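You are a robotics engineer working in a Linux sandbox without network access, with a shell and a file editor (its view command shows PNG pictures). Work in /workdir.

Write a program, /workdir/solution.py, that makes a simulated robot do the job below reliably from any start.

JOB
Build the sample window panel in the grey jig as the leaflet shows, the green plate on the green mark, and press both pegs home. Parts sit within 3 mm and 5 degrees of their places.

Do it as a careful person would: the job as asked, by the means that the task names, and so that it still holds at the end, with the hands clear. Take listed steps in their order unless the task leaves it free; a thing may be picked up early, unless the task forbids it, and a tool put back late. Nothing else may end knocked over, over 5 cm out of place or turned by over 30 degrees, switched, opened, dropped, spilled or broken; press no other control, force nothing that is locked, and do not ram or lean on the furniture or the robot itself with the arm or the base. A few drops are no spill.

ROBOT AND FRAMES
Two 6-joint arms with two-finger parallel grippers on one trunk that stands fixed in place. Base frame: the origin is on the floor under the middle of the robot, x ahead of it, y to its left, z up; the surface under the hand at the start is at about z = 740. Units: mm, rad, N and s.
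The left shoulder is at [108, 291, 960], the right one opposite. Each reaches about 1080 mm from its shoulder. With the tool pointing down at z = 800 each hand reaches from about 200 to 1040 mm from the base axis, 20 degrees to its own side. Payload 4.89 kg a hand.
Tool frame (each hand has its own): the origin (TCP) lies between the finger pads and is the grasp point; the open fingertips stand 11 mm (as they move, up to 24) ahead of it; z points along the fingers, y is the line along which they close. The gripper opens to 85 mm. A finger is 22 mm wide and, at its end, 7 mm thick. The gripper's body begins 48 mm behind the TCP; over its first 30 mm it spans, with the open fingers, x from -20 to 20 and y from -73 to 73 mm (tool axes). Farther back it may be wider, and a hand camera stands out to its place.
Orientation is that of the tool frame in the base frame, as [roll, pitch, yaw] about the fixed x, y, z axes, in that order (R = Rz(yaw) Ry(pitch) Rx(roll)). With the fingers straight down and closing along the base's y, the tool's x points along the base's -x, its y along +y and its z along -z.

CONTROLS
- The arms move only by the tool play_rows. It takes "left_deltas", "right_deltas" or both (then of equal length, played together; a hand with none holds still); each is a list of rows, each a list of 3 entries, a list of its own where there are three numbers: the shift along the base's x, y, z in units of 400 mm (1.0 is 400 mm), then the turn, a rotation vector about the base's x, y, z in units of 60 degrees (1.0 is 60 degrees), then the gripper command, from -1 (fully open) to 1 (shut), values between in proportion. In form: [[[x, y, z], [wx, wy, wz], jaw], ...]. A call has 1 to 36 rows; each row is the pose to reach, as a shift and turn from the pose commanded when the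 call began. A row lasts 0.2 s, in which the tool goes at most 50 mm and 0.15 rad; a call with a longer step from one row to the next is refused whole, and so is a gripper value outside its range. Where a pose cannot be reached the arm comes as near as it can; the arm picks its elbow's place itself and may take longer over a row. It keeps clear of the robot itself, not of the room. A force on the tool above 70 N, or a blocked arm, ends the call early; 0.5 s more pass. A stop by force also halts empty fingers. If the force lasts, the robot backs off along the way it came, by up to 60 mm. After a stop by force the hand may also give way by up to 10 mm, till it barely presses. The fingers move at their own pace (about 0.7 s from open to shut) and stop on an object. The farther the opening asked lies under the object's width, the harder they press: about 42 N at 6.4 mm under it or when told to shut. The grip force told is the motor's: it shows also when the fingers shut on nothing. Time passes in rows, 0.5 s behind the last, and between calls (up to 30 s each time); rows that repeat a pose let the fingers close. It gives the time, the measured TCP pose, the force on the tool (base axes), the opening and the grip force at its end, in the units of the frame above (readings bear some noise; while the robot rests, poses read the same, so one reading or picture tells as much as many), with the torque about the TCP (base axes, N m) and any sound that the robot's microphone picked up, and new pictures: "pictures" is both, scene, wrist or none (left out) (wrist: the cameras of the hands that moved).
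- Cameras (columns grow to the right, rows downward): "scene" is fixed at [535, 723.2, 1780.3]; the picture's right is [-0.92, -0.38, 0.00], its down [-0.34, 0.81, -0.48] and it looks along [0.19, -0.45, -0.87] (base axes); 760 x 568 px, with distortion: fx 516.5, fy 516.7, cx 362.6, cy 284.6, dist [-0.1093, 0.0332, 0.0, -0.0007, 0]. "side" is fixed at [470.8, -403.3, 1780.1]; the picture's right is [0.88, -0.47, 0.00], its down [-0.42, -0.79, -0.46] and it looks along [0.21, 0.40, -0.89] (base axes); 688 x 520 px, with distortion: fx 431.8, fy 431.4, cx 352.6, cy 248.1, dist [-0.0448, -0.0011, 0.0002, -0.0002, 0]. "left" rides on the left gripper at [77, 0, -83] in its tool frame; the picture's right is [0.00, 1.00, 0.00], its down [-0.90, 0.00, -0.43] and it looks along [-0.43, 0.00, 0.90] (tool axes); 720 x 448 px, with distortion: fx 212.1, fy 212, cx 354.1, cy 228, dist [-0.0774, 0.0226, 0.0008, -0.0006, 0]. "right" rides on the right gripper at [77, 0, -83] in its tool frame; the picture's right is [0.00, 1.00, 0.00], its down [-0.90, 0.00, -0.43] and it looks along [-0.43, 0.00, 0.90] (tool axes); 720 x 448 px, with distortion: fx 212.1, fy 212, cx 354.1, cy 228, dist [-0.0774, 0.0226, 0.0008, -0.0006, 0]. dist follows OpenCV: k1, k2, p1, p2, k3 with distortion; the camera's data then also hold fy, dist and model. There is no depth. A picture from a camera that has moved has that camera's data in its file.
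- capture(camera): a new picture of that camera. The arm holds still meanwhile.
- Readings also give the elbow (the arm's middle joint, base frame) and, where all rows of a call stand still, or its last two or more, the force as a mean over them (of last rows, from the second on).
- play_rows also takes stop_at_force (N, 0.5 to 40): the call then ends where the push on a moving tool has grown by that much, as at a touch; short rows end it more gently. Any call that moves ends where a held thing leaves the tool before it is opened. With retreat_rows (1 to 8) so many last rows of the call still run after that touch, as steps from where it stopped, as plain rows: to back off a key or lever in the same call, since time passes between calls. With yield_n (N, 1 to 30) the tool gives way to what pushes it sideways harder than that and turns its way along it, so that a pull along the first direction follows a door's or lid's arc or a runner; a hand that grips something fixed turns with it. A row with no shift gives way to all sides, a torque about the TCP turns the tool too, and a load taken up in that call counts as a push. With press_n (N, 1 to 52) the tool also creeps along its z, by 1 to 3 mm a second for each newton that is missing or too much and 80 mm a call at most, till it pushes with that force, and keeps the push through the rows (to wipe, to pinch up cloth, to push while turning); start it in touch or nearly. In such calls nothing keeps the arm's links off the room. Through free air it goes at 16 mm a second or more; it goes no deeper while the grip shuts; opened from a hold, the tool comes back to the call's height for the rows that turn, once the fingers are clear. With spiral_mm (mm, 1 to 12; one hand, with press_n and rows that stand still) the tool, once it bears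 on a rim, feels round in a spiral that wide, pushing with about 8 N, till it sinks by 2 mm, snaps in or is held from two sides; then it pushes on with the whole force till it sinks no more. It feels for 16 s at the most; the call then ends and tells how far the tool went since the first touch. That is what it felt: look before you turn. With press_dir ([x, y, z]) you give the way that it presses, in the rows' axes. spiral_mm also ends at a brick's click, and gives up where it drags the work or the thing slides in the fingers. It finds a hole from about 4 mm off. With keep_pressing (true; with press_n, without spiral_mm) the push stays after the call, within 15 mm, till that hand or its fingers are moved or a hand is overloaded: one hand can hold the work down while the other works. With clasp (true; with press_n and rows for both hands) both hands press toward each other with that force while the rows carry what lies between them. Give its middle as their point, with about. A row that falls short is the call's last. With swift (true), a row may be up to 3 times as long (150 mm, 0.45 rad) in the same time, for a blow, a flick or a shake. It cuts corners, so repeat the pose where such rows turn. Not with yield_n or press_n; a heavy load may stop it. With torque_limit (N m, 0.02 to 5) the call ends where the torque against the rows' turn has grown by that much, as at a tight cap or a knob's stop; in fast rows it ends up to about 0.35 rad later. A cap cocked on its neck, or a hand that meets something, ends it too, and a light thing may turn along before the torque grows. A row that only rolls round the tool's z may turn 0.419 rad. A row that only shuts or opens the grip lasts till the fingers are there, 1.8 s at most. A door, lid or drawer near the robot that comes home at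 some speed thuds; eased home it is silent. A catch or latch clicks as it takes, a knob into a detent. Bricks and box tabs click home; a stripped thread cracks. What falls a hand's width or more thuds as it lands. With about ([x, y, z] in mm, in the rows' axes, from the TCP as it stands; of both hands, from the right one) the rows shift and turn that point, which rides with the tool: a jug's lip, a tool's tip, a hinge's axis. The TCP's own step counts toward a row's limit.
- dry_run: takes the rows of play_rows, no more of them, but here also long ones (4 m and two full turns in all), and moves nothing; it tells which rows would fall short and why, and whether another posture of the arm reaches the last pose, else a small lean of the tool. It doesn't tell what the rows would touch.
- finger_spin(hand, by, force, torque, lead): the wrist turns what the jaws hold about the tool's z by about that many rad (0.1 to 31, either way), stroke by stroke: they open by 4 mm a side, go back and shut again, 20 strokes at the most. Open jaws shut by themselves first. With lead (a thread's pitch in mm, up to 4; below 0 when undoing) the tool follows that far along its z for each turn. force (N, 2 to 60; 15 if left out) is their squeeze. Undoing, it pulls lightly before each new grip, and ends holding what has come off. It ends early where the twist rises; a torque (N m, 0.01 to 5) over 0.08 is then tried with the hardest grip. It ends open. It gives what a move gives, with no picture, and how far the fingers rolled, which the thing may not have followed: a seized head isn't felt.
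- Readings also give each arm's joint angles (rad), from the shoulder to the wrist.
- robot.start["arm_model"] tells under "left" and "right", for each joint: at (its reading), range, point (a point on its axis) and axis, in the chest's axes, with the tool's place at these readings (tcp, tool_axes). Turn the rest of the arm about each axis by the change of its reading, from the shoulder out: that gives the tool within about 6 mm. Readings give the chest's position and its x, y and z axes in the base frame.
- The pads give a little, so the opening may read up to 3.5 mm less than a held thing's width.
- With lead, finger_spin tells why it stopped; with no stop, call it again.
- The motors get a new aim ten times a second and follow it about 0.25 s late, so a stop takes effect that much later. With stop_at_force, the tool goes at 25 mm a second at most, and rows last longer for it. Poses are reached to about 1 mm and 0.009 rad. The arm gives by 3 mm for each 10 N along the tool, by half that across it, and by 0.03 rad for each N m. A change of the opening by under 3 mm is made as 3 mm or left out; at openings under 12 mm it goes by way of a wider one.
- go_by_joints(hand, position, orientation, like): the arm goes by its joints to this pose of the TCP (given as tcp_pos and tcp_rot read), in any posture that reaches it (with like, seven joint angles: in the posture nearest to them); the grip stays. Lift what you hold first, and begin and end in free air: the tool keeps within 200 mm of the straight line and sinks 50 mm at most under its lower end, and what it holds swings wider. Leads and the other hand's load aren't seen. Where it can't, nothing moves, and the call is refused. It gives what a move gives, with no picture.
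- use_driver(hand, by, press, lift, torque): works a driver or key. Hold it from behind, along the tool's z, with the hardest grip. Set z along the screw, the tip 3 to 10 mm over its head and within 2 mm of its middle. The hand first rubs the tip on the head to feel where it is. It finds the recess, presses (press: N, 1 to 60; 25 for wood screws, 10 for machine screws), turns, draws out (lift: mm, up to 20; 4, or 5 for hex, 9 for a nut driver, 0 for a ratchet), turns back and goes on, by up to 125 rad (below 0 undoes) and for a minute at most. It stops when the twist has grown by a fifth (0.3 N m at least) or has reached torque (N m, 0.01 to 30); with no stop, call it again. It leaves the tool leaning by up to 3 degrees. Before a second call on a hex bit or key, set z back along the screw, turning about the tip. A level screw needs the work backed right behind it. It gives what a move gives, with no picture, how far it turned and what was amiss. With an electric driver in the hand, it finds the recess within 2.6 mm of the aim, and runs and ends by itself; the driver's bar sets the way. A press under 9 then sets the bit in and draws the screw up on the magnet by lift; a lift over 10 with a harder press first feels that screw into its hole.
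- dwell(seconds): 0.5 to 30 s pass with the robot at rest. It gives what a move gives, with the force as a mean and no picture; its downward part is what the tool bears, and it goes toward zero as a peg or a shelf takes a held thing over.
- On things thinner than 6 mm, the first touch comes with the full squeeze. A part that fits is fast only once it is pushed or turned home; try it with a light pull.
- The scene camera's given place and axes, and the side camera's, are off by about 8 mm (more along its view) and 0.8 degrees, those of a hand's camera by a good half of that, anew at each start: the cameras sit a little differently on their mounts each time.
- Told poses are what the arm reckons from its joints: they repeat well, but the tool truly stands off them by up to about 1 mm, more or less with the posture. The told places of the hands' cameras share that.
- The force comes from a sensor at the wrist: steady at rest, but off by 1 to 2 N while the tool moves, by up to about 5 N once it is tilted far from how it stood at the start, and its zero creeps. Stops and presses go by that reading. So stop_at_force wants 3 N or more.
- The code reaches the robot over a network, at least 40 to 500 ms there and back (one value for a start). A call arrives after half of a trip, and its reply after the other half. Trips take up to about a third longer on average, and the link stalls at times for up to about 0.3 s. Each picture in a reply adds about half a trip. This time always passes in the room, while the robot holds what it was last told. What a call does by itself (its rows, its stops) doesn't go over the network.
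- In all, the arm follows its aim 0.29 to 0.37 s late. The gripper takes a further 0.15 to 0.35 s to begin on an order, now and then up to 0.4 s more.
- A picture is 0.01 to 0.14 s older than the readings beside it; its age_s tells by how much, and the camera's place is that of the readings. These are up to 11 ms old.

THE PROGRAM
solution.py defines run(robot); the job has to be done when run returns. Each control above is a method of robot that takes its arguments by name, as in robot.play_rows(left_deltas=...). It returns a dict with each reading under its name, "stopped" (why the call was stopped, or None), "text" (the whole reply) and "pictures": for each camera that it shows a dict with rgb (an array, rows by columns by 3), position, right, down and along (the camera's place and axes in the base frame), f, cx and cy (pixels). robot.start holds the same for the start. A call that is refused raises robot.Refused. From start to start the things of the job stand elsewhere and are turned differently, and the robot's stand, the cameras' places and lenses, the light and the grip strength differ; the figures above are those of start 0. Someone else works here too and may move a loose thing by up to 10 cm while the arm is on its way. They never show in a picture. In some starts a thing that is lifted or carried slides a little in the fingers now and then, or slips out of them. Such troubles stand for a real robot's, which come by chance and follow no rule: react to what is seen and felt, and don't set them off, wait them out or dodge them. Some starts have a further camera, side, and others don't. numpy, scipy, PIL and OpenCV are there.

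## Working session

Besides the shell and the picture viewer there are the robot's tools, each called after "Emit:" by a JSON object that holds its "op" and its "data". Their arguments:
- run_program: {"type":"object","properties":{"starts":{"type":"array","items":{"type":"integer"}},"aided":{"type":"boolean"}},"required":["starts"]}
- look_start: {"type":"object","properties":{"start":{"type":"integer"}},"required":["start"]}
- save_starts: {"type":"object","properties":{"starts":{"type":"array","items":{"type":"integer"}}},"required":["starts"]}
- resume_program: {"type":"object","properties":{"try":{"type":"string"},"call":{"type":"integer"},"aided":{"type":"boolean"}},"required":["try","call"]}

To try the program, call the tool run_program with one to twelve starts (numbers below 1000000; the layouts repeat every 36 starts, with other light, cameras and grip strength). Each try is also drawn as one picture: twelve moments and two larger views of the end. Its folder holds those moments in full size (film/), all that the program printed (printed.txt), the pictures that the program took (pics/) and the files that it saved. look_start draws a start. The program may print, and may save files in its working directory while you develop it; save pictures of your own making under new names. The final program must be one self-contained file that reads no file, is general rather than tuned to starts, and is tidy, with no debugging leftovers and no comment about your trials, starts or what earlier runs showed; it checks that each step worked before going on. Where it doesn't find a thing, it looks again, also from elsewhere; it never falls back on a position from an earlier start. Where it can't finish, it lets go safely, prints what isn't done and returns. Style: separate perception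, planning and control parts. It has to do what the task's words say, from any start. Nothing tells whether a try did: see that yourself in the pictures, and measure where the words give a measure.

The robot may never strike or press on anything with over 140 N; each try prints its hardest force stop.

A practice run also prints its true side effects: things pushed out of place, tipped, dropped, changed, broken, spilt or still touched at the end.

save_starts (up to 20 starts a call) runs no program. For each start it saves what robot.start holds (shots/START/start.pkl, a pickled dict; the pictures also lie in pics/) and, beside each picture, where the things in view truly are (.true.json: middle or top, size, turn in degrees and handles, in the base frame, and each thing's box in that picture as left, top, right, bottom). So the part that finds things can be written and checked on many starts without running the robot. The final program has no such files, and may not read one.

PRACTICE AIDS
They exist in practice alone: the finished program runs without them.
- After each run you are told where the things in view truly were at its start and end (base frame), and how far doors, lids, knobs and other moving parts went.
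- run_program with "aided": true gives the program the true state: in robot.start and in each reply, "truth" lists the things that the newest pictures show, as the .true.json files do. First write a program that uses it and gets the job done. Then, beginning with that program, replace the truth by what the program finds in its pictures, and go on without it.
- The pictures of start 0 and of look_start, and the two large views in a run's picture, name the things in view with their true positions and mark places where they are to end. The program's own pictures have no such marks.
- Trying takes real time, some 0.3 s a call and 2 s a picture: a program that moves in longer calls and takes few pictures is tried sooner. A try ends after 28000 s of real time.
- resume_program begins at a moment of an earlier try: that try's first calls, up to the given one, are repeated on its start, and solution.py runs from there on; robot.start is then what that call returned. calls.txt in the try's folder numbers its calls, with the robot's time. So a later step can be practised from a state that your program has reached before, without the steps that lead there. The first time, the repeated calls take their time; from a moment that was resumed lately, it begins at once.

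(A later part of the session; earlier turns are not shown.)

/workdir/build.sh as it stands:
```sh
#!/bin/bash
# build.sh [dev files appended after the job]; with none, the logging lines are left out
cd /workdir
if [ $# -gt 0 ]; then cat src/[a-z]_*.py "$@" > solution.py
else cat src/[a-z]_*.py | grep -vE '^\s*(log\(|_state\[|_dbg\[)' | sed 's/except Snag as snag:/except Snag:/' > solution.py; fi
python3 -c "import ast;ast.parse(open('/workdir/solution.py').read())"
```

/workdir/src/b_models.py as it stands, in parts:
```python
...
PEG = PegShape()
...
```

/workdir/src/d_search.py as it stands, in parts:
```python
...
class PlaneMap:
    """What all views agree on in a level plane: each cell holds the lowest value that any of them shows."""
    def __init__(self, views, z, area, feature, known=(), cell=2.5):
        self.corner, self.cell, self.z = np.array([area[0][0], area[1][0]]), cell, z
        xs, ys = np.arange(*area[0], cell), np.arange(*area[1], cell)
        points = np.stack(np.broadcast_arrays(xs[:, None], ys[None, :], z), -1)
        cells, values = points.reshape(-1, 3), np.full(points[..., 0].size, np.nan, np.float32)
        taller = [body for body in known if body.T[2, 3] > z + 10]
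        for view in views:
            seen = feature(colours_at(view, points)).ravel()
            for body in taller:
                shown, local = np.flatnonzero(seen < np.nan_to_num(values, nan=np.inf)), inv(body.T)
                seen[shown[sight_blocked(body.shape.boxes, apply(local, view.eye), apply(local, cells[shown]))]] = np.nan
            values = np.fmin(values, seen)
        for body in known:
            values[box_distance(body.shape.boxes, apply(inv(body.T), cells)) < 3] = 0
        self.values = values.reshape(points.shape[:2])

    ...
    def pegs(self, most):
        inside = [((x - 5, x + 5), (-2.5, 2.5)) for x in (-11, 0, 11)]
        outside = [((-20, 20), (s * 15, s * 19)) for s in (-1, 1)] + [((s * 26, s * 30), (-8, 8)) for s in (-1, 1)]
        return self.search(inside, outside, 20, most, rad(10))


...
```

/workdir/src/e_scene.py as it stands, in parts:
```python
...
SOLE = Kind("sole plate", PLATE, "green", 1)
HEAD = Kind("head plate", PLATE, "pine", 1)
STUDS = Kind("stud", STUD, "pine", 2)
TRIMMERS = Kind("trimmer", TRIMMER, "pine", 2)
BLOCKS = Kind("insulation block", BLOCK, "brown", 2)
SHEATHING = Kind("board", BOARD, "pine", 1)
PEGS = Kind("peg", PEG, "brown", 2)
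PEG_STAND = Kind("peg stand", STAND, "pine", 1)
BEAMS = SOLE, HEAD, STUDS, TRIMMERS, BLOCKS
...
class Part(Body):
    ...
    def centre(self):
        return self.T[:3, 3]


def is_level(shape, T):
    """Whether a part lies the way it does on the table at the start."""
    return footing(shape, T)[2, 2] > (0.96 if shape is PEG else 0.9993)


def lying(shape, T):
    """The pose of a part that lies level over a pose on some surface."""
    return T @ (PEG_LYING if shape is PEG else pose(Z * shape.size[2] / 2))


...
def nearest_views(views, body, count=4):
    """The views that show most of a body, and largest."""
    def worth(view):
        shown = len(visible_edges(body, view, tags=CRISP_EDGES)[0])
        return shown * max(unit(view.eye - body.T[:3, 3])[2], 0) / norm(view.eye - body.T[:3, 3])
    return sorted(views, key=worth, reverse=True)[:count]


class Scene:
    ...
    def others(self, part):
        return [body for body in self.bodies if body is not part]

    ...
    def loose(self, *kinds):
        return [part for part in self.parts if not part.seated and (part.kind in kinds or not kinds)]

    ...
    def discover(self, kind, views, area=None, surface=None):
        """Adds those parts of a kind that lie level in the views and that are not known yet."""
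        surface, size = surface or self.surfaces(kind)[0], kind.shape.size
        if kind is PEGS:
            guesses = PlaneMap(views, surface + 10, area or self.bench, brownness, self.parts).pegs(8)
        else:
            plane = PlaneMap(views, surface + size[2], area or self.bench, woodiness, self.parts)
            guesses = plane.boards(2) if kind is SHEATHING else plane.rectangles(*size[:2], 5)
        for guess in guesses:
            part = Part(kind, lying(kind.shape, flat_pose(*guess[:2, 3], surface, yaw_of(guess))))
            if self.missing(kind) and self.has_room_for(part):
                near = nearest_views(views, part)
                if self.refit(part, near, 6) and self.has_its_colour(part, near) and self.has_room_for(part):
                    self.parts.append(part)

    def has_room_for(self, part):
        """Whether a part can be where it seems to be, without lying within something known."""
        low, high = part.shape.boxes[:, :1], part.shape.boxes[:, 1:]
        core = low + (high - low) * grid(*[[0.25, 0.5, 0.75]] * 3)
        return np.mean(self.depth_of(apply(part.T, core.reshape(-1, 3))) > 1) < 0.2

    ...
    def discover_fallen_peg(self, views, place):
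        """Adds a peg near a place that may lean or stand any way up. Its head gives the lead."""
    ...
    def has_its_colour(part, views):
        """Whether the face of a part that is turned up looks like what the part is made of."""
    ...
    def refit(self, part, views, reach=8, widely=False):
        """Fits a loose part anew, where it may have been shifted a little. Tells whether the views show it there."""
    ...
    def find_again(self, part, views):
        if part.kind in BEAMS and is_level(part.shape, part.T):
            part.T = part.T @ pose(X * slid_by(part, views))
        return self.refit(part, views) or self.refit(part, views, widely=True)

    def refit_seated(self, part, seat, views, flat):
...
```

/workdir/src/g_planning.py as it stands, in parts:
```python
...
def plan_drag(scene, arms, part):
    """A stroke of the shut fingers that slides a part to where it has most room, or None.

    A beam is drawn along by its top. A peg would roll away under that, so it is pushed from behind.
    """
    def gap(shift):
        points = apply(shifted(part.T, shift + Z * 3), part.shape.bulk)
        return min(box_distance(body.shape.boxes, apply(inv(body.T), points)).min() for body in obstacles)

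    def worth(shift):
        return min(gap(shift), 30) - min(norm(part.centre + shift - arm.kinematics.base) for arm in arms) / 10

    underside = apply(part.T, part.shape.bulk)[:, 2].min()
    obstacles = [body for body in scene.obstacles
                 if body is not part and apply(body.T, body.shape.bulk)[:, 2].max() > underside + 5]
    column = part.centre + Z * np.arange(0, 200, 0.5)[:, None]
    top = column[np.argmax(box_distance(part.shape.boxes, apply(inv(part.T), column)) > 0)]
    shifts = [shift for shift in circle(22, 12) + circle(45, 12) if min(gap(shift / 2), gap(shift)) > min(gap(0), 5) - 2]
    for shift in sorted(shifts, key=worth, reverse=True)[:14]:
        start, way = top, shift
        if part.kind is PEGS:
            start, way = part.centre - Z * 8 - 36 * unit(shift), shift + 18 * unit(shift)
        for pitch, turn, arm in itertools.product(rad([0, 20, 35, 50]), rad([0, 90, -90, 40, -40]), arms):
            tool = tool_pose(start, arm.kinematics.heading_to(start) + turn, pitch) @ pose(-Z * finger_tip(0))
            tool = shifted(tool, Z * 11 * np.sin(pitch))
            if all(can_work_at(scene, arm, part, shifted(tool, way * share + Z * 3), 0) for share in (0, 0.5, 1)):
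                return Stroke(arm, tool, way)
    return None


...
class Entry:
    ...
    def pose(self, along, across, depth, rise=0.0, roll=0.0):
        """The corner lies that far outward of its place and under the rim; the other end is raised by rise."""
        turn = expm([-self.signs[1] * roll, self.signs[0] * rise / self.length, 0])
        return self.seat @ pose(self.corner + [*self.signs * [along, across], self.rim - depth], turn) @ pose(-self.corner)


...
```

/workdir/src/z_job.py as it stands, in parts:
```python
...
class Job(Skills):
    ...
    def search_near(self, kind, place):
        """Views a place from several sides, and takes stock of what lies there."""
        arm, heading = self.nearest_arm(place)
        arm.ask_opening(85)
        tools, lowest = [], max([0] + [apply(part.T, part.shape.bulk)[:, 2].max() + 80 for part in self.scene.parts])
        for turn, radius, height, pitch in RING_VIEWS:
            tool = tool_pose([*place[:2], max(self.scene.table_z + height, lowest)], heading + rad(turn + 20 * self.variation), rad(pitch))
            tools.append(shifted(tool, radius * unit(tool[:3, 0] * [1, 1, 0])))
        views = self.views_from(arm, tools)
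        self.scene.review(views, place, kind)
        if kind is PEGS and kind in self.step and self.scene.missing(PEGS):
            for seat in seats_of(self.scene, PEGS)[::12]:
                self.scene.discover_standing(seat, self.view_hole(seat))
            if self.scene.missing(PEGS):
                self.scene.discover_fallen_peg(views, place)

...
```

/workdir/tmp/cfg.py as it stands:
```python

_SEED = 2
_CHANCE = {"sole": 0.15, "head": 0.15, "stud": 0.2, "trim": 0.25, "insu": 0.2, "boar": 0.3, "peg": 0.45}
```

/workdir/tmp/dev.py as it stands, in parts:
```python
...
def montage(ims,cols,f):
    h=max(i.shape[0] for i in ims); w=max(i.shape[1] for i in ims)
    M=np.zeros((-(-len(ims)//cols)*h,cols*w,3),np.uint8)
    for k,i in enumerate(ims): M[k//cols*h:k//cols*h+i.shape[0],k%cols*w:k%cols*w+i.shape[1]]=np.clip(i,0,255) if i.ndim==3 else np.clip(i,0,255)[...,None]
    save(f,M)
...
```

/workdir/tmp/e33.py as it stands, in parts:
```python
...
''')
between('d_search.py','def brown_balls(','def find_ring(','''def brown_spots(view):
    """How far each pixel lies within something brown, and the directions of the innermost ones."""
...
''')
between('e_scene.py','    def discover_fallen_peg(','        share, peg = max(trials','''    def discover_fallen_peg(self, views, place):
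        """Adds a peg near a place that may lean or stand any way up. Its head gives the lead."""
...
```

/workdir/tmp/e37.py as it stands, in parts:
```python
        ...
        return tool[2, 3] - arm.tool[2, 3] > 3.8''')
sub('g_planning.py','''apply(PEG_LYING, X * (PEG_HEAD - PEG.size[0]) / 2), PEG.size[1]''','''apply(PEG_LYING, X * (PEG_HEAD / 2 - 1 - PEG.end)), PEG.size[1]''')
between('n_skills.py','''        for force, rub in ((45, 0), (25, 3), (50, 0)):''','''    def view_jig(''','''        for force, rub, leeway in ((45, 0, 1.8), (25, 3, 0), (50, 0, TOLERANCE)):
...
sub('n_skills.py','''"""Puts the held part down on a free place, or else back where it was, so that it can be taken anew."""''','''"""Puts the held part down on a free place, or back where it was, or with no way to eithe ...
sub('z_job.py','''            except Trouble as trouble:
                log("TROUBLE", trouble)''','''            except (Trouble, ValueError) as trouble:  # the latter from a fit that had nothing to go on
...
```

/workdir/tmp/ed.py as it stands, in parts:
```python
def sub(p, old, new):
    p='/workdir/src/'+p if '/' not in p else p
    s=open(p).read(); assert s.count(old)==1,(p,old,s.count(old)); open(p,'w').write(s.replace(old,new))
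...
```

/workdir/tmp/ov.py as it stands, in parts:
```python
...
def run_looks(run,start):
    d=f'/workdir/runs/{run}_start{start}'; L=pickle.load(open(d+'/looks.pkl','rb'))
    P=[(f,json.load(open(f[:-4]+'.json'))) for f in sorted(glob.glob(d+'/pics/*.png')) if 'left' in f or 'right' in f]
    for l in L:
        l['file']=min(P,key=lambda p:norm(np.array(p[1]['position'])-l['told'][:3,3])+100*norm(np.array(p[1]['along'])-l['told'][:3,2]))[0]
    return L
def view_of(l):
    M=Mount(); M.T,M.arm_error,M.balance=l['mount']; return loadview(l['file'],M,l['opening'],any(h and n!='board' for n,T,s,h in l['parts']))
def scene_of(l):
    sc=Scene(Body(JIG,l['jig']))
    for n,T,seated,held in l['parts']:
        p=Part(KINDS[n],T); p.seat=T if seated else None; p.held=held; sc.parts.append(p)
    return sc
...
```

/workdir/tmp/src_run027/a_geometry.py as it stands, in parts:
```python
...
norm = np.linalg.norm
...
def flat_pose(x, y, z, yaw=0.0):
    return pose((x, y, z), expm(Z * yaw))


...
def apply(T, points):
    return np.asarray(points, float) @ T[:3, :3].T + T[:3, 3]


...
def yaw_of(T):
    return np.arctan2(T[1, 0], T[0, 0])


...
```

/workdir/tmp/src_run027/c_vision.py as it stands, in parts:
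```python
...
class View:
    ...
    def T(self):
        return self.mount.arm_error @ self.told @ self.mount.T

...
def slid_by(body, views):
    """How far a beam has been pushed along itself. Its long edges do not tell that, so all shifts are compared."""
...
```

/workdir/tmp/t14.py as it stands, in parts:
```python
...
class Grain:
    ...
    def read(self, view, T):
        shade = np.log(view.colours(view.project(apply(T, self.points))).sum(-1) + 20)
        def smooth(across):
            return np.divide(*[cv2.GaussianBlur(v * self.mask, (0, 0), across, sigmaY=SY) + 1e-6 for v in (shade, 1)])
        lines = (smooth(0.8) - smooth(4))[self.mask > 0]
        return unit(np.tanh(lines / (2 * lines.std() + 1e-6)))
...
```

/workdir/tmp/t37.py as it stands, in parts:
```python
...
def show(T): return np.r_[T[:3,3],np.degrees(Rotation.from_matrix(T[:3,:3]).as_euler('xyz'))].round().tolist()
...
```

View /workdir/tmp/a.png

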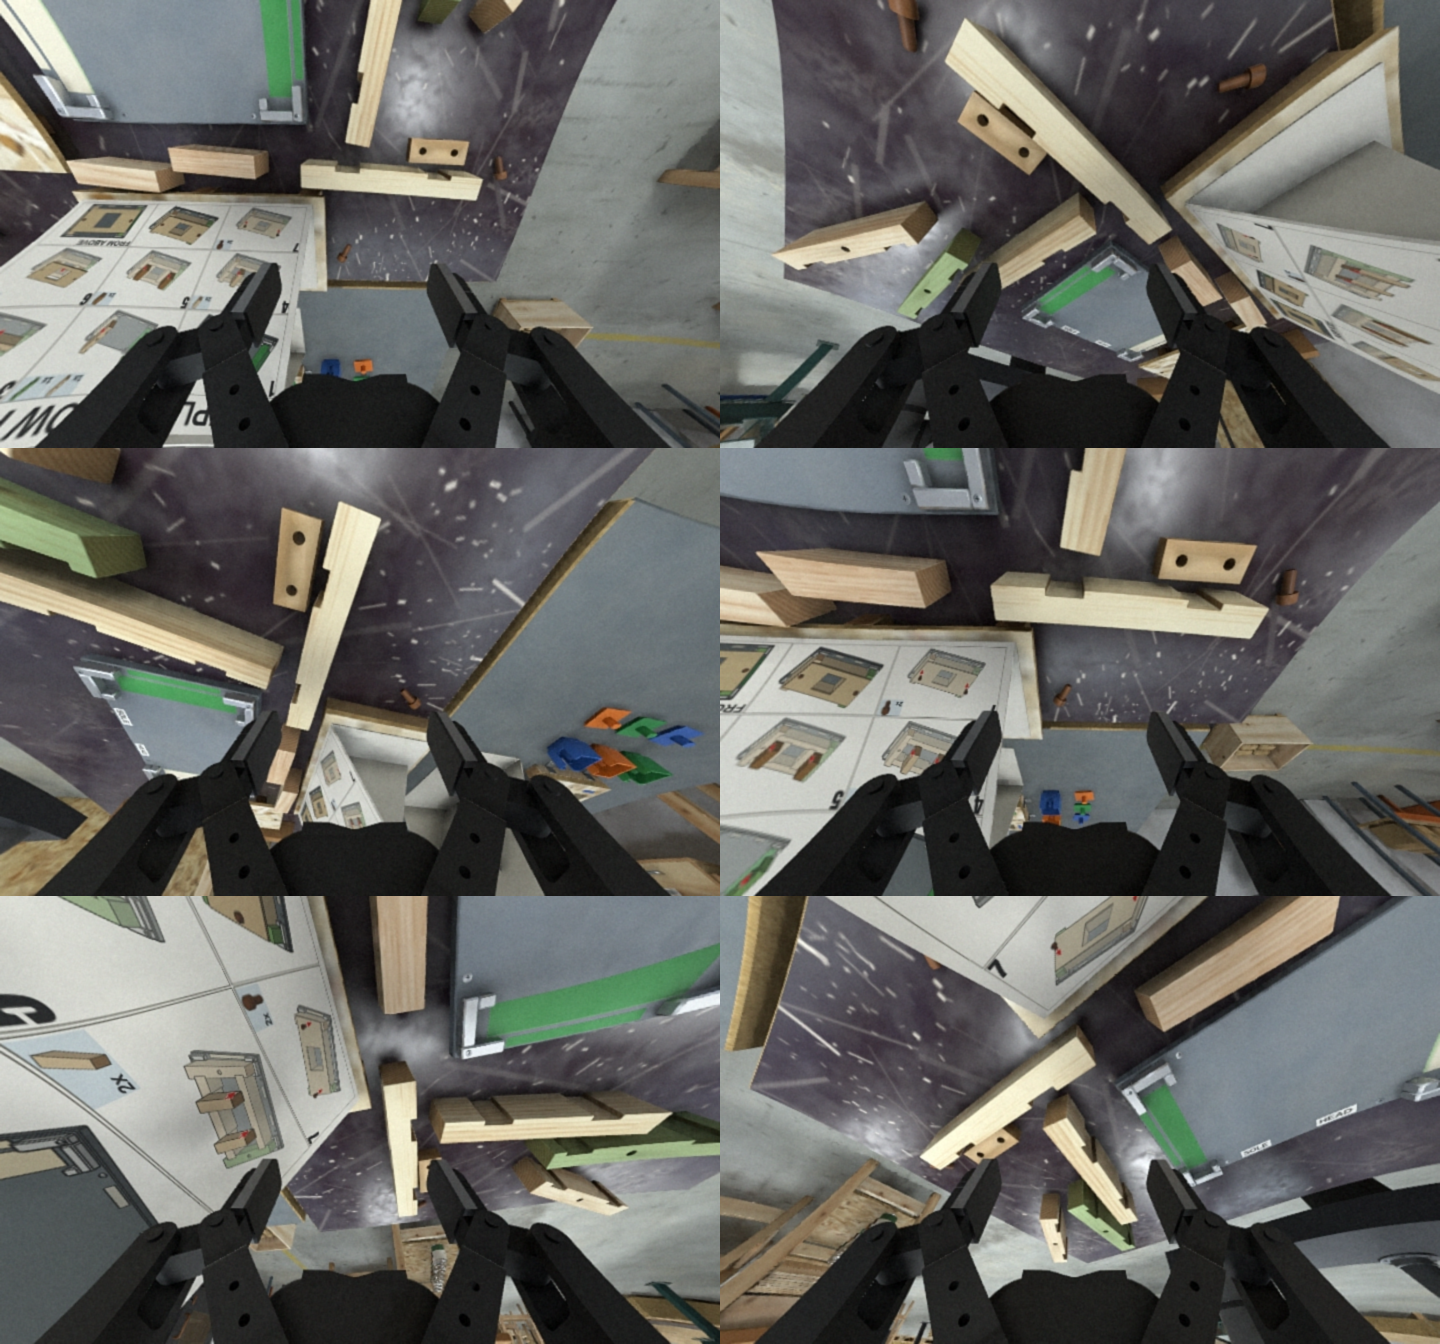

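```bash
cd /workdir && cat src/b_models.py; cat tmp/t8.py | head -60
```

```text
# ======================================================================================
# Models of the things (each in its own frame: origin in the middle, x along it, z up)
# ======================================================================================

TIMBER_WIDTH, TIMBER_HEIGHT = 38.0, 63.0
NOTCH_WIDTH, NOTCH_DEPTH = 39.2, 8.0
PLATE_AT, STUD_AT, TRIMMER_AT = 161.0, 81.0, 75.0  # from the panel's middle
JIG_THICKNESS, POCKET_DEPTH, BOARD_THICKNESS = 18.0, 14.0, 9.0
PEG_HEAD, PEG_SHANK = 12.0, 29.0  # their lengths
PEG_HEAD_RADIUS, PEG_SHANK_RADIUS, PEG_TIP_RADIUS = 10.5, 6.0, 4.75
PEG_LYING = pose((0, 0, 8.9), expm(Y * rad(10)))  # how a peg lies over a point of a level surface


class Shape:
    """The visible edges of a thing, as closely spaced samples, and its bulk, as boxes."""

    def __init__(self, size, boxes):
        self.size = np.array(size, float)
        self.boxes = np.array(boxes, float).reshape(-1, 2, 3)
        self.hull = np.array([[self.boxes[:, 0].min(0), self.boxes[:, 1].max(0)]])
        self.opaque = self.boxes + np.array([[0.15], [-0.15]])  # what surely hides its own far edges
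        self.samples = np.zeros((0, 4, 3))  # point, tangent, normals of the two faces that meet
        self.tags = np.zeros(0, "U8")

    def bulk(self):
        return surface_points(self.hull, 22)

    def add_edge(self, a, b, face, other_face, tag, spacing=4.0, margin=1.5):
        a, b = np.array(a, float), np.array(b, float)
        length, tangent = norm(b - a), unit(b - a)
        count = max(2, int(length / spacing))
        for s in np.linspace(margin, length - margin, count):
            self._add([a + tangent * s, tangent, face, other_face], tag)

    def add_outline(self, corners, z, face, tag, walls=True, **options):
        """A closed outline at height z, with the material on its left."""
        for a, b in zip(corners, np.roll(corners, -1, axis=0)):
            wall = np.cross(unit(np.r_[np.subtract(b, a), 0]), Z) if walls else face
            self.add_edge([*a, z], [*b, z], face, wall, tag, **options)

    def add_hole(self, x, y, z, radius):
        for angle in np.linspace(0, 2 * np.pi, int(radius * 3), endpoint=False):
            out = np.array([np.cos(angle), np.sin(angle), 0])
            self._add([np.array([x, y, z]) + radius * out, np.cross(out, Z), Z, -out], "hole")

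    def _add(self, sample, tag):
        self.samples = np.concatenate([self.samples, [sample]])
        self.tags = np.append(self.tags, tag)

    def edges_from(self, eye):
        """Points, tangents and tags of the edges that face an eye (given in the shape's frame)."""
        points, tangents, face, other_face = self.samples.transpose(1, 0, 2)
        sight = unit(eye - points)
        first, second = (face * sight).sum(1), (other_face * sight).sum(1)
        shown = np.maximum(first, second) > 0.08
        return points[shown], tangents[shown], self.tags[shown]


class PegShape(Shape):
    """A peg with its tip toward +x. Being round, it has an outline that depends on where it is seen from."""

    def __init__(self):
        self.end = (PEG_HEAD + PEG_SHANK) / 2
        self.neck = PEG_HEAD - self.end
        self.barrels = (-self.end, self.neck, PEG_HEAD_RADIUS), (self.neck, self.end, PEG_SHANK_RADIUS)
        super().__init__((2 * self.end, 2 * PEG_HEAD_RADIUS, 2 * PEG_HEAD_RADIUS),
                         [box((a, b), (-r, r), (-r, r)) for a, b, r in self.barrels])
        self.opaque = self.boxes * [1, 0.68, 0.68]

    def edges_from(self, eye):
        toward = unit(eye * [0, 1, 1])
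        aside = np.cross(X, toward)
        edges = [(X * x + s * r * aside, X) for a, b, r in self.barrels for x in np.arange(a + 2, b - 1, 2.0) for s in (-1, 1)]
        for x, r, facing in ((-self.end, PEG_HEAD_RADIUS, -1), (self.neck, PEG_HEAD_RADIUS, 1), (self.end, PEG_TIP_RADIUS, 1)):
            half = toward * (-1 if (eye[0] - x) * facing > 0 else 1)
            for angle in np.linspace(-1.2, 1.2, int(r)):
                out = half * np.cos(angle) + aside * np.sin(angle)
                if x != self.neck or abs(r * np.sin(angle)) > PEG_SHANK_RADIUS + 0.5:
                    edges.append((X * x + r * out, np.cross(X, out)))
        return *np.array(edges).transpose(1, 0, 2), np.full(len(edges), "top")


def rectangle(x, y):
    return np.array([(x[0], y[0]), (x[1], y[0]), (x[1], y[1]), (x[0], y[1])], float)


def beam_shape(length, width, height, notch_at=None, bevel=0.9):
    """A beam with eased edges; with notch_at it has two notches in its +y face, that far from its middle."""
    x, y, z = length / 2, width / 2, height / 2
    floor = y - NOTCH_DEPTH
    outline, boxes = [(-x, -y), (x, -y), (x, y)], [box((-x, x), (-y, y), (-z, z))]
    if notch_at:
        inner, outer = notch_at - NOTCH_WIDTH / 2, notch_at + NOTCH_WIDTH / 2
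        outline += [(outer, y), (outer, floor), (inner, floor), (inner, y),
                    (-inner, y), (-inner, floor), (-outer, floor), (-outer, y)]
        boxes = [box((-x, x), (-y, floor), (-z, z))]
        boxes += [box(span, (-y, y), (-z, z)) for span in ((-x, -outer), (-inner, inner), (outer, x))]
    outline = np.array(outline + [(-x, y)])
    shape = Shape((length, width, height), boxes)
    shape.add_outline(outline, z - bevel, Z, "top")
    shape.add_outline(outline, bevel - z, -Z, "bottom")
    for before, corner, after in zip(np.roll(outline, 1, 0), outline, np.roll(outline, -1, 0)):
        a, b = unit(np.r_[corner - before, 0]), unit(np.r_[after - corner, 0])
        if np.cross(a, b)[2] > 0:
            shape.add_edge([*corner, -z], [*corner, z], np.cross(a, Z), np.cross(b, Z), "upright", margin=4.0)
    return shape


def plate_shape():
    shape = beam_shape(240.0, TIMBER_WIDTH, TIMBER_HEIGHT, STUD_AT)
    shape.add_hole(0, 0, TIMBER_HEIGHT / 2, 6.0)
    return shape


def board_shape():
    x, y, z, window_x, window_y = 180.0, 100.0, BOARD_THICKNESS / 2, 55.5, 61.5
    boxes = [box((s * window_x, s * x), (-y, y), (-z, z)) for s in (-1, 1)]
    boxes += [box((-x, x), (s * window_y, s * y), (-z, z)) for s in (-1, 1)]
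    shape = Shape((2 * x, 2 * y, 2 * z), boxes)
    shape.add_outline(rectangle((-x, x), (-y, y)), z, Z, "top", spacing=6.0)
    shape.add_outline(rectangle((-window_x, window_x), (-window_y, window_y))[::-1], z, Z, "top")
    for s in (-1, 1):
        shape.add_hole(s * PLATE_AT, 0, z, 6.3)
    return shape


def ring_shape(radius):
    shape = Shape((2 * radius, 2 * radius, 0), [box((0, 0), (0, 0), (0, 0))])
    shape.add_hole(0, 0, 0, radius)
    return shape


def jig_shape():
    """The jig; its origin is on its floor, and its +y end bears the green mark."""
    boxes = [box((-139, 139), (-199, 199), (-JIG_THICKNESS, 0))]
    for sx in (-1, 1):
        for sy in (-1, 1):
            boxes += [box((sx * 120.5, sx * 136), (sy * 127, sy * 196), (0, POCKET_DEPTH)),
                      box((sx * 87, sx * 136), (sy * 180.5, sy * 196), (0, POCKET_DEPTH)),
                      box((sx * 103, sx * 136), (sy * 127, sy * 141.5), (0, POCKET_DEPTH))]
    shape = Shape((278, 398, 0), boxes)
    for s in (-1, 1):
        shape.add_edge((s * 139, -120, 0), (s * 139, 120, 0), Z, Z, "rim", spacing=6.0)
        shape.add_outline(rectangle((-134.7, -115.7), (s * 60 - 25.3, s * 60 + 25.3)), 0, Z, "label", walls=False)
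    shape.add_outline(rectangle((-99.8, 99.5), (142.0, 178.8)), 0, Z, "mark", walls=False)
    shape.add_outline(rectangle((-100.1, 100.2), (-180.0, -142.7)), 0, Z, "mark", walls=False)
    return shape


def leaflet_shape():
    """The room that the leaflet and its pallet take up behind the jig, in the jig's frame."""
    steps = [box((258 + 0.7 * (z - 32), 600), (-216, 216), (z, z + 15)) for z in range(32, 300, 15)]
    return Shape((342, 450, 330), [box((255, 600), (-224, 224), (-JIG_THICKNESS, 32))] + steps)


def peg_pose(centre, axis):
    """A peg's pose, with its z axis upward as far as can be, or toward the robot if it stands."""
    side = unit(np.cross(Z if abs(axis[2]) < 0.9 else -X, axis))
    return pose(centre, np.array([axis, side, np.cross(axis, side)]).T)


def finger_tip(opening):
    """How far the fingertips stand ahead of the TCP."""
    return np.sqrt(57.5 ** 2 - (opening / 2 - 5.5) ** 2) - 33.0


def gripper_boxes(opening):
    """The bulk of the palm, the fingers and their links, in the tool frame. The knuckles stay wide as the fingers shut."""
    tip, y, knuckle = finger_tip(opening), opening / 2, -57 - 0.28 * opening
    boxes = [box((-32, 32), (-42, 42), (-140, -72)), box((-20, 20), (-45, 45), (-80, -50))]
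    for s in (-1, 1):
        boxes += [box((-11, 11), (s * y, s * (y + 8)), (tip - 38, tip)),
                  box((-8, 8), (s * y, s * (y + 13)), (tip - 38, tip - 17)),
                  box((-18, 18), (s * y, s * (y + 15)), (tip - 55, tip - 37)),
                  box((-20, 20), (s * (y / 2 + 2), s * (y + 15)), (-90, tip - 50))]
        boxes += [box((-14, 14), (s * y, s * (y + 32 + share * (32 - 0.9 * y))), (-90, tip - 44 + share * (knuckle - tip + 44)))
                  for share in (0, 0.33, 0.67, 1)]
    return np.array(boxes)


@functools.lru_cache(maxsize=None)
def hand_bulk(opening):
    """Points on the surface of the whole hand, with its camera, in the tool frame."""
    fittings = [box((64, 104), (-15, 15), (-116, -75)), box((32, 70), (-6, 6), (-135, -98)),
                box((-58, -30), (-20, 20), (-122, -72))]
    boxes = gripper_boxes(opening)
    points = np.concatenate([surface_points(boxes[2:], 11), surface_points([*boxes[:2], *fittings], 20)])
    return points[box_distance(boxes, points) > -0.5]


PLATE = plate_shape()
STUD = beam_shape(298.6, TIMBER_WIDTH, TIMBER_HEIGHT, TRIMMER_AT)
TRIMMER = beam_shape(139.0, TIMBER_WIDTH, TIMBER_HEIGHT)
BLOCK = beam_shape(122.0, 46.0, 61.0, bevel=1.8)
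BOARD = board_shape()
PEG = PegShape()
PEG_FACE = ring_shape(PEG_HEAD_RADIUS - 0.1)
BOARD_HOLE = ring_shape(6.3)
STAND = beam_shape(100.0, 40.0, 28.0)
JIG = jig_shape()
LEAFLET = leaflet_shape()


class Body:
    """A shape at a pose."""

    def __init__(self, shape, T):
        self.shape, self.T = shape, T


__name__='x'; exec(open('t2.py').read())
KN={'sole plate':SOLE,'head plate':HEAD,'wall stud':STUDS,'window trimmer':TRIMMERS,'insulation block':BLOCKS,'sheathing board':SHEATHING}
class A: pass
RNG=np.random.default_rng(0)
def true_scene(s):
    S=pickle.load(open(f'../shots/{s}/start.pkl','rb')); arms=[]
    for side in('left','right'):
        a=A(); a.side=side; a.kinematics=Kinematics(S["arm_model"][side],np.array(S["chest position"])); arms.append(a)
    sc=Scene(Body(JIG,flat_pose(*jig_true(s))))
    for t in truth(s):
        if t['name'] in KN:
            k=KN[t['name']]; c=list(t['centre']); c[2]=740+k.shape.size[2]/2+(32 if k is SHEATHING else 0)
            sc.parts.append(Part(k,flat_pose(*c,rad(t['yaw']+90*(k is BLOCKS)))))
        if 'peg' in t['name']: sc.parts.append(Part(PEGS,lying(PEG,flat_pose(*t['centre'][:2],740,RNG.uniform(0,6.28)))))
    sc.parts.append(Part(PEG_STAND,sc.jig.T@flat_pose(175,425,-4,np.pi/2)))
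    return sc,arms
def gdesc(m):
    G=m.grasp.tool; z=G[:3,2]; y=G[:3,1]
    tip=G[:3,3]+z*finger_tip(m.grasp.width)
    return '%s%s c%.1f'%(m.arm.side[0].upper(),'' if m.final else '*',m.grasp.cost)+(' (s%.0f p%.0f r%.0f d%.0f)'%(tip[0],np.degrees(np.arcsin(z[0])),np.degrees(np.arcsin(y[2])),m.part.shape.size[2]/2-tip[2]) if m.grasp.cost>0 else '')
if 'planonly' in sys.argv:
  for s in range(36):
    sc,arms=true_scene(s); out=[]; t=time.time()
    for kinds in((SOLE,HEAD),(STUDS,),(TRIMMERS,),(BLOCKS,),(SHEATHING,),(PEGS,)):
        while any(sc.loose(k) for k in kinds):
            ms=[plan_move(sc,arms,p,seats_of(sc,k)) for k in kinds for p in sc.loose(k)]
            if not any(ms): out.append('FAIL '+kinds[0].name); p=[p for k in kinds for p in sc.loose(k)][0]; p.T=seats_of(sc,p.kind)[0]; p.seat=p.T; continue
            m=min((m for m in ms if m),key=lambda m:m.cost)
            if m.grasp.cost>0 or not m.final: out.append(m.part.kind.name[:4]+' '+gdesc(m))
            m.part.T=m.goal; m.part.seat=m.goal if m.final else None
    print(s,'%.0fs'%(time.time()-t),' | '.join(out))
```

View /workdir/tmp/b.png

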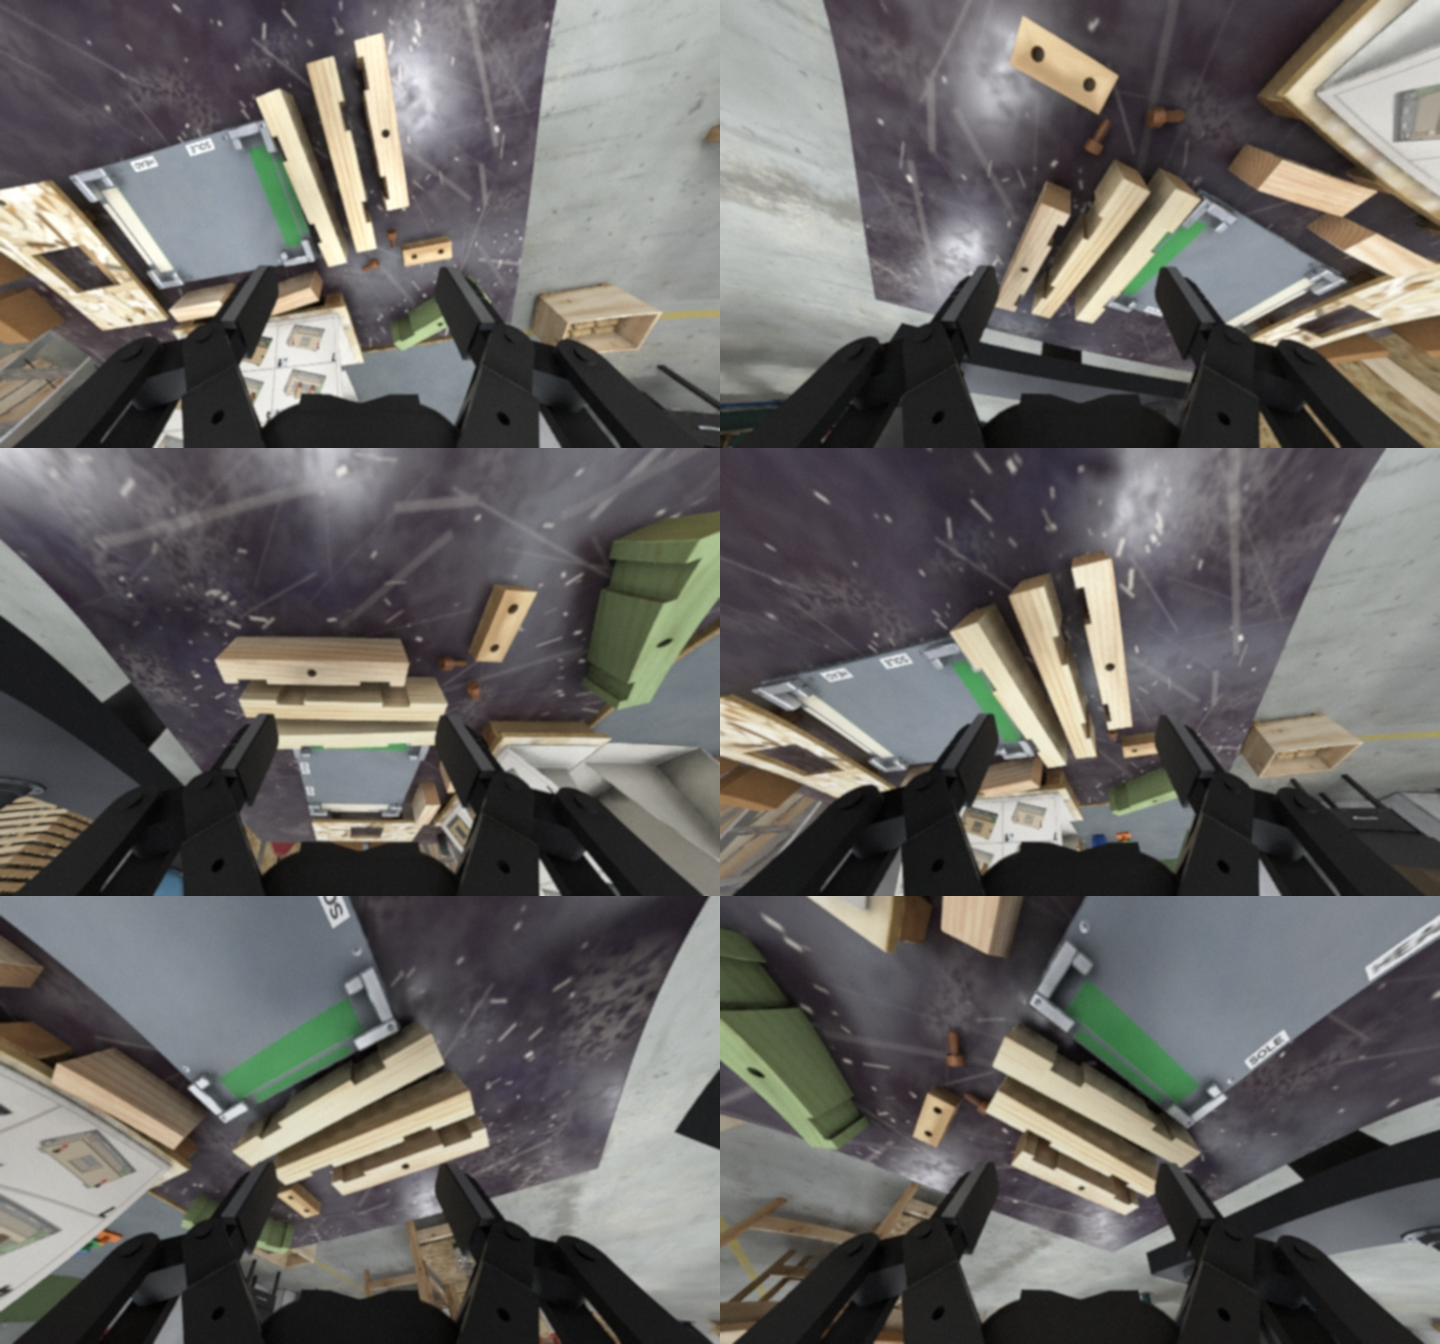

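```bash
cd /workdir && cp -r src tmp/src_run031 && cat > tmp/e40.py <<'EOF'
exec(open('/workdir/tmp/ed.py').read())
sub('d_search.py', "taller = [body for body in known if body.T[2, 3] > z + 10]", "taller = [body for body in known if body.top > z + 25]")
sub('b_models.py', """        self.shape, self.T = shape, T
""", """        self.shape, self.T = shape, T

    @property
    def top(self):
        return apply(self.T, self.shape.bulk)[:, 2].max()
""")
sub('e_scene.py', "brownness, self.parts).pegs(8)", "brownness, self.obstacles).pegs(8)")
sub('e_scene.py', """        if part.kind in BEAMS and is_level(part.shape, part.T):
            part.T = part.T @ pose(X * slid_by(part, views))
        return self.refit(part, views) or self.refit(part, views, widely=True)
""", """        \"\"\"Follows a loose part that may have been pushed. A lengthwise shift shows only once the rest is made up for.\"\"\"
        for _ in range(2):
            if part.kind in BEAMS and is_level(part.shape, part.T):
                part.T = part.T @ pose(X * slid_by(part, views))
            before = part.centre
            if not (self.refit(part, views) or self.refit(part, views, widely=True)):
                return False
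            if part.kind not in BEAMS or norm(part.centre - before) < 4:
                break
        return True
""")
sub('g_planning.py', """    obstacles = [body for body in scene.obstacles
                 if body is not part and apply(body.T, body.shape.bulk)[:, 2].max() > underside + 5]
""", """    obstacles = [body for body in scene.obstacles if body is not part and body.top > underside + 5]
""")
sub('z_job.py', "max([0] + [apply(part.T, part.shape.bulk)[:, 2].max() + 80 for part in self.scene.parts])", "max(body.top for body in self.scene.bodies) + 80")
EOF
python3 tmp/e40.py && cat tmp/dev.py | head -40 && ./build.sh tmp/devlog.py && cd tmp && python3 t18.py 031 19 48 peg && cat > t55.py <<'EOF'
__name__='x'; exec(open('ov.py').read())
L=[l for l in run_looks('031','9') if l['call']>=135][:6]; V=[view_of(l) for l in L]; sc=scene_of(L[0])
p=min(sc.loose(STUDS),key=lambda p:norm(p.centre[:2]-[663,274])); print(p.centre); print(sc.find_again(p,nearest_views(V,p)),p.centre)
EOF
python3 t55.py; ls ../runs | sed 's/_start/ /' | awk '{a[$1]=a[$1]" "$2} END{for(k in a) print k, a[k]}' | sort | tail -12
```

```text
import glob,json,pickle,sys,time
for _f in sorted(glob.glob('/workdir/src/[a-y]_*.py')): exec(compile(open(_f).read(),_f,'exec'))
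_state={}; _dbg=[]
def log(*a):
    if "-v" in sys.argv: print(*a)
np.set_printoptions(precision=2,suppress=True,linewidth=170)
CAM_IN_TOOL=pose([77,0,-83],np.array([[0,1,0],[-np.cos(0.4451),0,-np.sin(0.4451)],[-np.sin(0.4451),0,np.cos(0.4451)]]).T)
def loadview(png,mount,opening=85.,held=False):
    p=json.load(open(png[:-4]+'.json')); p['rgb']=cv2.imread(png)[...,::-1].copy()
    v=View(p,mount,None,gripper_boxes(opening)[:2 if held else None]); v.name=png
    if 'left' in png or 'right' in png: v.told_tool=v.told@inv(CAM_IN_TOOL)
    return v
def save(f,rgb): cv2.imwrite(f,np.ascontiguousarray(np.clip(rgb,0,255).astype(np.uint8)[...,::-1]))
def overlay(v,bodies,others=None,s=2,mask=True,reach=2):
    im=np.clip(cv2.resize(v.image,None,fx=s,fy=s,interpolation=cv2.INTER_CUBIC),0,255).astype(np.uint8)
    if mask:
        m=cv2.resize(v.clear_of_gripper(),None,fx=s,fy=s,interpolation=cv2.INTER_NEAREST)
        cv2.drawContours(im,cv2.findContours(m,cv2.RETR_LIST,cv2.CHAIN_APPROX_NONE)[0],-1,(0,90,255),1)
    for b in bodies:
        m=match_edges(b,v,reach,bodies if others is None else others)
        if not m: continue
        e,_=edge_errors(b,m)
        for p,ee,w in zip(v.project(apply(b.T,m['points'])),e,m['weight']):
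            cv2.circle(im,tuple(np.rint(((p+.5)*s-.5)*16).astype(int)),18,(0,255,255) if abs(ee)<1 and w>.15 else (255,0,0),-1,cv2.LINE_AA,4)
    return im
def montage(ims,cols,f):
    h=max(i.shape[0] for i in ims); w=max(i.shape[1] for i in ims)
    M=np.zeros((-(-len(ims)//cols)*h,cols*w,3),np.uint8)
    for k,i in enumerate(ims): M[k//cols*h:k//cols*h+i.shape[0],k%cols*w:k%cols*w+i.shape[1]]=np.clip(i,0,255) if i.ndim==3 else np.clip(i,0,255)[...,None]
    save(f,M)
def show(T): return np.r_[T[:3,3],np.degrees(Rotation.from_matrix(T[:3,:3]).as_euler('xyz'))]
def edge_report(b,views,others=(),tags=None):
    """mean offset in mm (outward +) of each straight edge"""
    D={}
    for v in views:
        m=match_edges(b,v,3,others,tags)
        if not m: continue
        e,J=edge_errors(b,m)
        for p,t,g,ee,w,j in zip(m['points'],m['tangents'],m['tags'],e,m['weight'],J):
            if w<.3 or g in('upright',): continue
031 19 48 peg 15s 0 [] gone ['peg'] []
[663.07 274.76 770.97]
True [646.98 265.34 770.97]
020  12 21 3 33 5
021  21
022  1 10 11 13 14 15 16 17 2 6 7 9
023  20 22 23 24 25 29 30 31 32 34 35 9
024  37 39 42 45 46 49 54 55 57 58 64 70
025  22 9
026  22 9
027  72 74 76 77 79 80 83 84 86 87 88 89
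028  18 19 20 21 22 23 24 25 26 27 28 29
029  19 20 24 25 27 29 30 31 32 33 34 35
030  25
031  19 9
```

```bash
cd /workdir/tmp && cat > t56.py <<'EOF'
__name__='x'; exec(open('ov.py').read())
L=[l for l in run_looks('031','19') if l['call']>=48][:6]; V=[view_of(l) for l in L]; sc=scene_of(L[0])
print(show(sc.jig.T))
p=min(sc.loose(PEGS),key=lambda p:norm(p.centre[:2]-[1044,444])); sc.parts.remove(p)
area=[(1074-150,1074+100),(426-150,426+150)]
ims=[]
for vs in [V]+[[v] for v in V]:
    m=PlaneMap(vs,sc.table_z+10,area,brownness,sc.obstacles); ims.append(cv2.resize(np.nan_to_num(m.values,nan=255),None,fx=3,fy=3,interpolation=0))
m=PlaneMap(V,sc.table_z+10,area,brownness,sc.obstacles); G=m.pegs(8); print([show(g).round() for g in G])
for g in G:
    part=Part(PEGS,lying(PEG,flat_pose(*g[:2,3],sc.table_z,yaw_of(g)))); near=nearest_views(V,part)
    print(sc.has_room_for(part), sc.refit(part,near,6), sc.has_its_colour(part,near), show(part.T), [V.index(v) for v in near])
montage(ims,4,'a.png')
sys.argv.append('-v'); sc.discover_fallen_peg(V,p.centre)
EOF
python3 t56.py
```

```text
[679.91 159.81 756.04  -0.    -0.     0.03]
[array([1074.,  426.,  748.,    0.,    0.,  160.]), array([1156.,  408.,  748.,    0.,    0.,   80.]), array([1156.,  511.,  748.,    0.,    0.,   90.]), array([1154.,  536.,  748.,    0.,    0.,   90.]), array([1156.,  481.,  748.,    0.,    0.,   90.]), array([1156.,  434.,  748.,    0.,    0.,   90.]), array([1154.,  456.,  748.,    0.,    0.,   90.]), array([1092.,  416.,  748.,    0.,    0.,   40.])]
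True False True [1074.    426.    746.94    0.     10.    160.  ] [5, 1, 4, 3]
True False False [1156.5   408.5   746.94    0.     10.     80.  ] [4, 0, 3, 1]
True False True [1156.5   511.    746.94    0.     10.     90.  ] [2, 0, 3, 5]
True False True [1154.    536.    746.94    0.     10.     90.  ] [2, 5, 0, 3]
True False False [1156.5   481.    746.94    0.     10.     90.  ] [2, 0, 3, 5]
True False False [1156.5   433.5   746.94    0.     10.     90.  ] [4, 0, 3, 2]
True False False [1154.    456.    746.94    0.     10.     90.  ] [0, 2, 3, 4]
True False True [1091.5   416.    746.94    0.     10.     40.  ] [1, 5, 3, 2]
   fallen peg 165 [0.9, 0.87, 0.68, 0.66, 0.64, 0.63] [1073.26  426.8   746.58   14.54    9.16  151.12]
```

```bash
cd /workdir && cat > tmp/e41.py <<'EOF'
exec(open('/workdir/tmp/ed.py').read())
sub('e_scene.py', "return [body for body in self.bodies if body is not part]", "return [body for body in self.obstacles if body is not part]")
sub('g_planning.py', "obstacles = [body for body in scene.obstacles if body is not part and body.top > underside + 5]", "obstacles = [body for body in scene.others(part) if body.top > underside + 5]")
EOF
python3 tmp/e41.py && cd tmp && python3 t18.py 031 19 48 peg && cat > t57.py <<'EOF'
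"""survey regression on logged runs: t57.py parity"""
__name__='x'; exec(open('ov.py').read())
import re,os
todo=[('027',s) for s in '72 74 76 77 79 80 83 84 86 87 88 89'.split()]+[('028',s) for s in '18 21 22 23 26 28'.split()]+[('029',s) for s in '19 20 24 25 27 29 30 31 32 33 34 35'.split()]+[('024',s) for s in '37 39 42 45 46 49'.split()]
for run,s in todo[int(sys.argv[1])::2]:
    L=run_looks(run,s); n=next((i for i,l in enumerate(L) if l['parts']),None)
    if n is None: print(run,s,'no survey'); continue
    last={l['side']:l['mount'] for l in L[:n]}
    V=[view_of({**l,'mount':last[l['side']]}) for l in L[:n]]; ref=scene_of(L[n]); sc=Scene(ref.jig); t=time.time()
    for kind in (SHEATHING, STUDS, SOLE, HEAD, TRIMMERS, BLOCKS, PEG_STAND): sc.discover(kind,V)
    for p in sc.parts: sc.refit(p,nearest_views(V,p),4)
    err=[min((norm(p.centre-q.centre) for p in sc.parts if p.kind is q.kind),default=99) for q in ref.parts]
    out='%s %s %.0fs n %d/%d maxerr %.1f'%(run,s,time.time()-t,len(sc.parts),len(ref.parts),max(err))
    m=next((i for i,l in enumerate(L) if any(p[0]=='peg' for p in l['parts'])),None)
    if m:
        k=m
        while not any(p[0]=='peg' for p in L[k-1]['parts']) and m-k<4: k-=1
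        V=[view_of(l) for l in L[k:m]]; sc=scene_of(L[k]); sc.discover(PEGS,V); ref=scene_of(L[m])
        out+=' pegs %s'%[round(min((norm(p.centre-q.centre) for p in sc.loose(PEGS)),default=99),1) for q in ref.loose(PEGS)]
    print(out,flush=True)
EOF
(python3 t57.py 0 > r0.txt 2>&1 &); timeout 560 python3 t57.py 1 > r1.txt 2>&1; cat r0.txt r1.txt
```

```text
031 19 48 peg 5s 0 [] gone ['peg'] [('peg', array([1073.6,  427. ,  746.9,    0. ,   10. ,  150.7]))]
027 72 41s n 10/10 maxerr 0.3 pegs [np.float64(0.0), np.float64(0.0)]
027 76 44s n 10/10 maxerr 0.3 pegs [np.float64(0.0), np.float64(0.0)]
027 79 48s n 10/10 maxerr 0.2 pegs [np.float64(0.0), np.float64(0.0)]
027 83 43s n 10/10 maxerr 0.7 pegs [np.float64(0.0), np.float64(0.0)]
027 86 42s n 10/10 maxerr 0.3 pegs [np.float64(0.0), np.float64(0.0)]
027 88 42s n 10/10 maxerr 0.1 pegs [np.float64(0.0), np.float64(0.0)]
028 18 42s n 10/10 maxerr 0.0 pegs [np.float64(0.0), np.float64(0.0)]
028 22 42s n 10/10 maxerr 0.3 pegs [np.float64(0.0), np.float64(0.0)]
028 26 45s n 10/10 maxerr 0.3 pegs [np.float64(0.0), np.float64(0.0)]
029 19 44s n 10/10 maxerr 0.0 pegs [np.float64(0.0), np.float64(0.0)]
029 24 49s n 10/10 maxerr 0.2 pegs [np.float64(0.0), np.float64(0.0)]
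027 74 44s n 10/10 maxerr 0.5 pegs [np.float64(0.0), np.float64(0.0)]
027 77 42s n 10/10 maxerr 0.2 pegs [np.float64(0.0), np.float64(0.0)]
027 80 44s n 10/10 maxerr 0.3 pegs [np.float64(0.0), np.float64(0.0)]
027 84 43s n 10/10 maxerr 0.2 pegs [np.float64(0.0), np.float64(0.0)]
027 87 43s n 10/10 maxerr 0.2 pegs [np.float64(0.0), np.float64(0.0)]
027 89 34s n 10/10 maxerr 0.2 pegs [np.float64(0.0), np.float64(0.0)]
028 21 41s n 10/10 maxerr 0.3 pegs [np.float64(0.1)]
028 23 46s n 10/10 maxerr 0.3 pegs [np.float64(0.0), np.float64(0.0)]
028 28 41s n 10/10 maxerr 0.2 pegs [np.float64(0.0), np.float64(0.0)]
029 20 42s n 10/10 maxerr 0.2 pegs [np.float64(0.0), np.float64(0.0)]
029 25 44s n 10/10 maxerr 0.4 pegs [np.float64(0.0), np.float64(0.0)]
029 29 40s n 10/10 maxerr 0.1
```

```bash
cd /workdir && pkill -f t57.py; ./build.sh tmp/devlog.py tmp/cfg.py tmp/drops.py && python3 tmp/lint.py | head -1
```

```text
undefined {}
```

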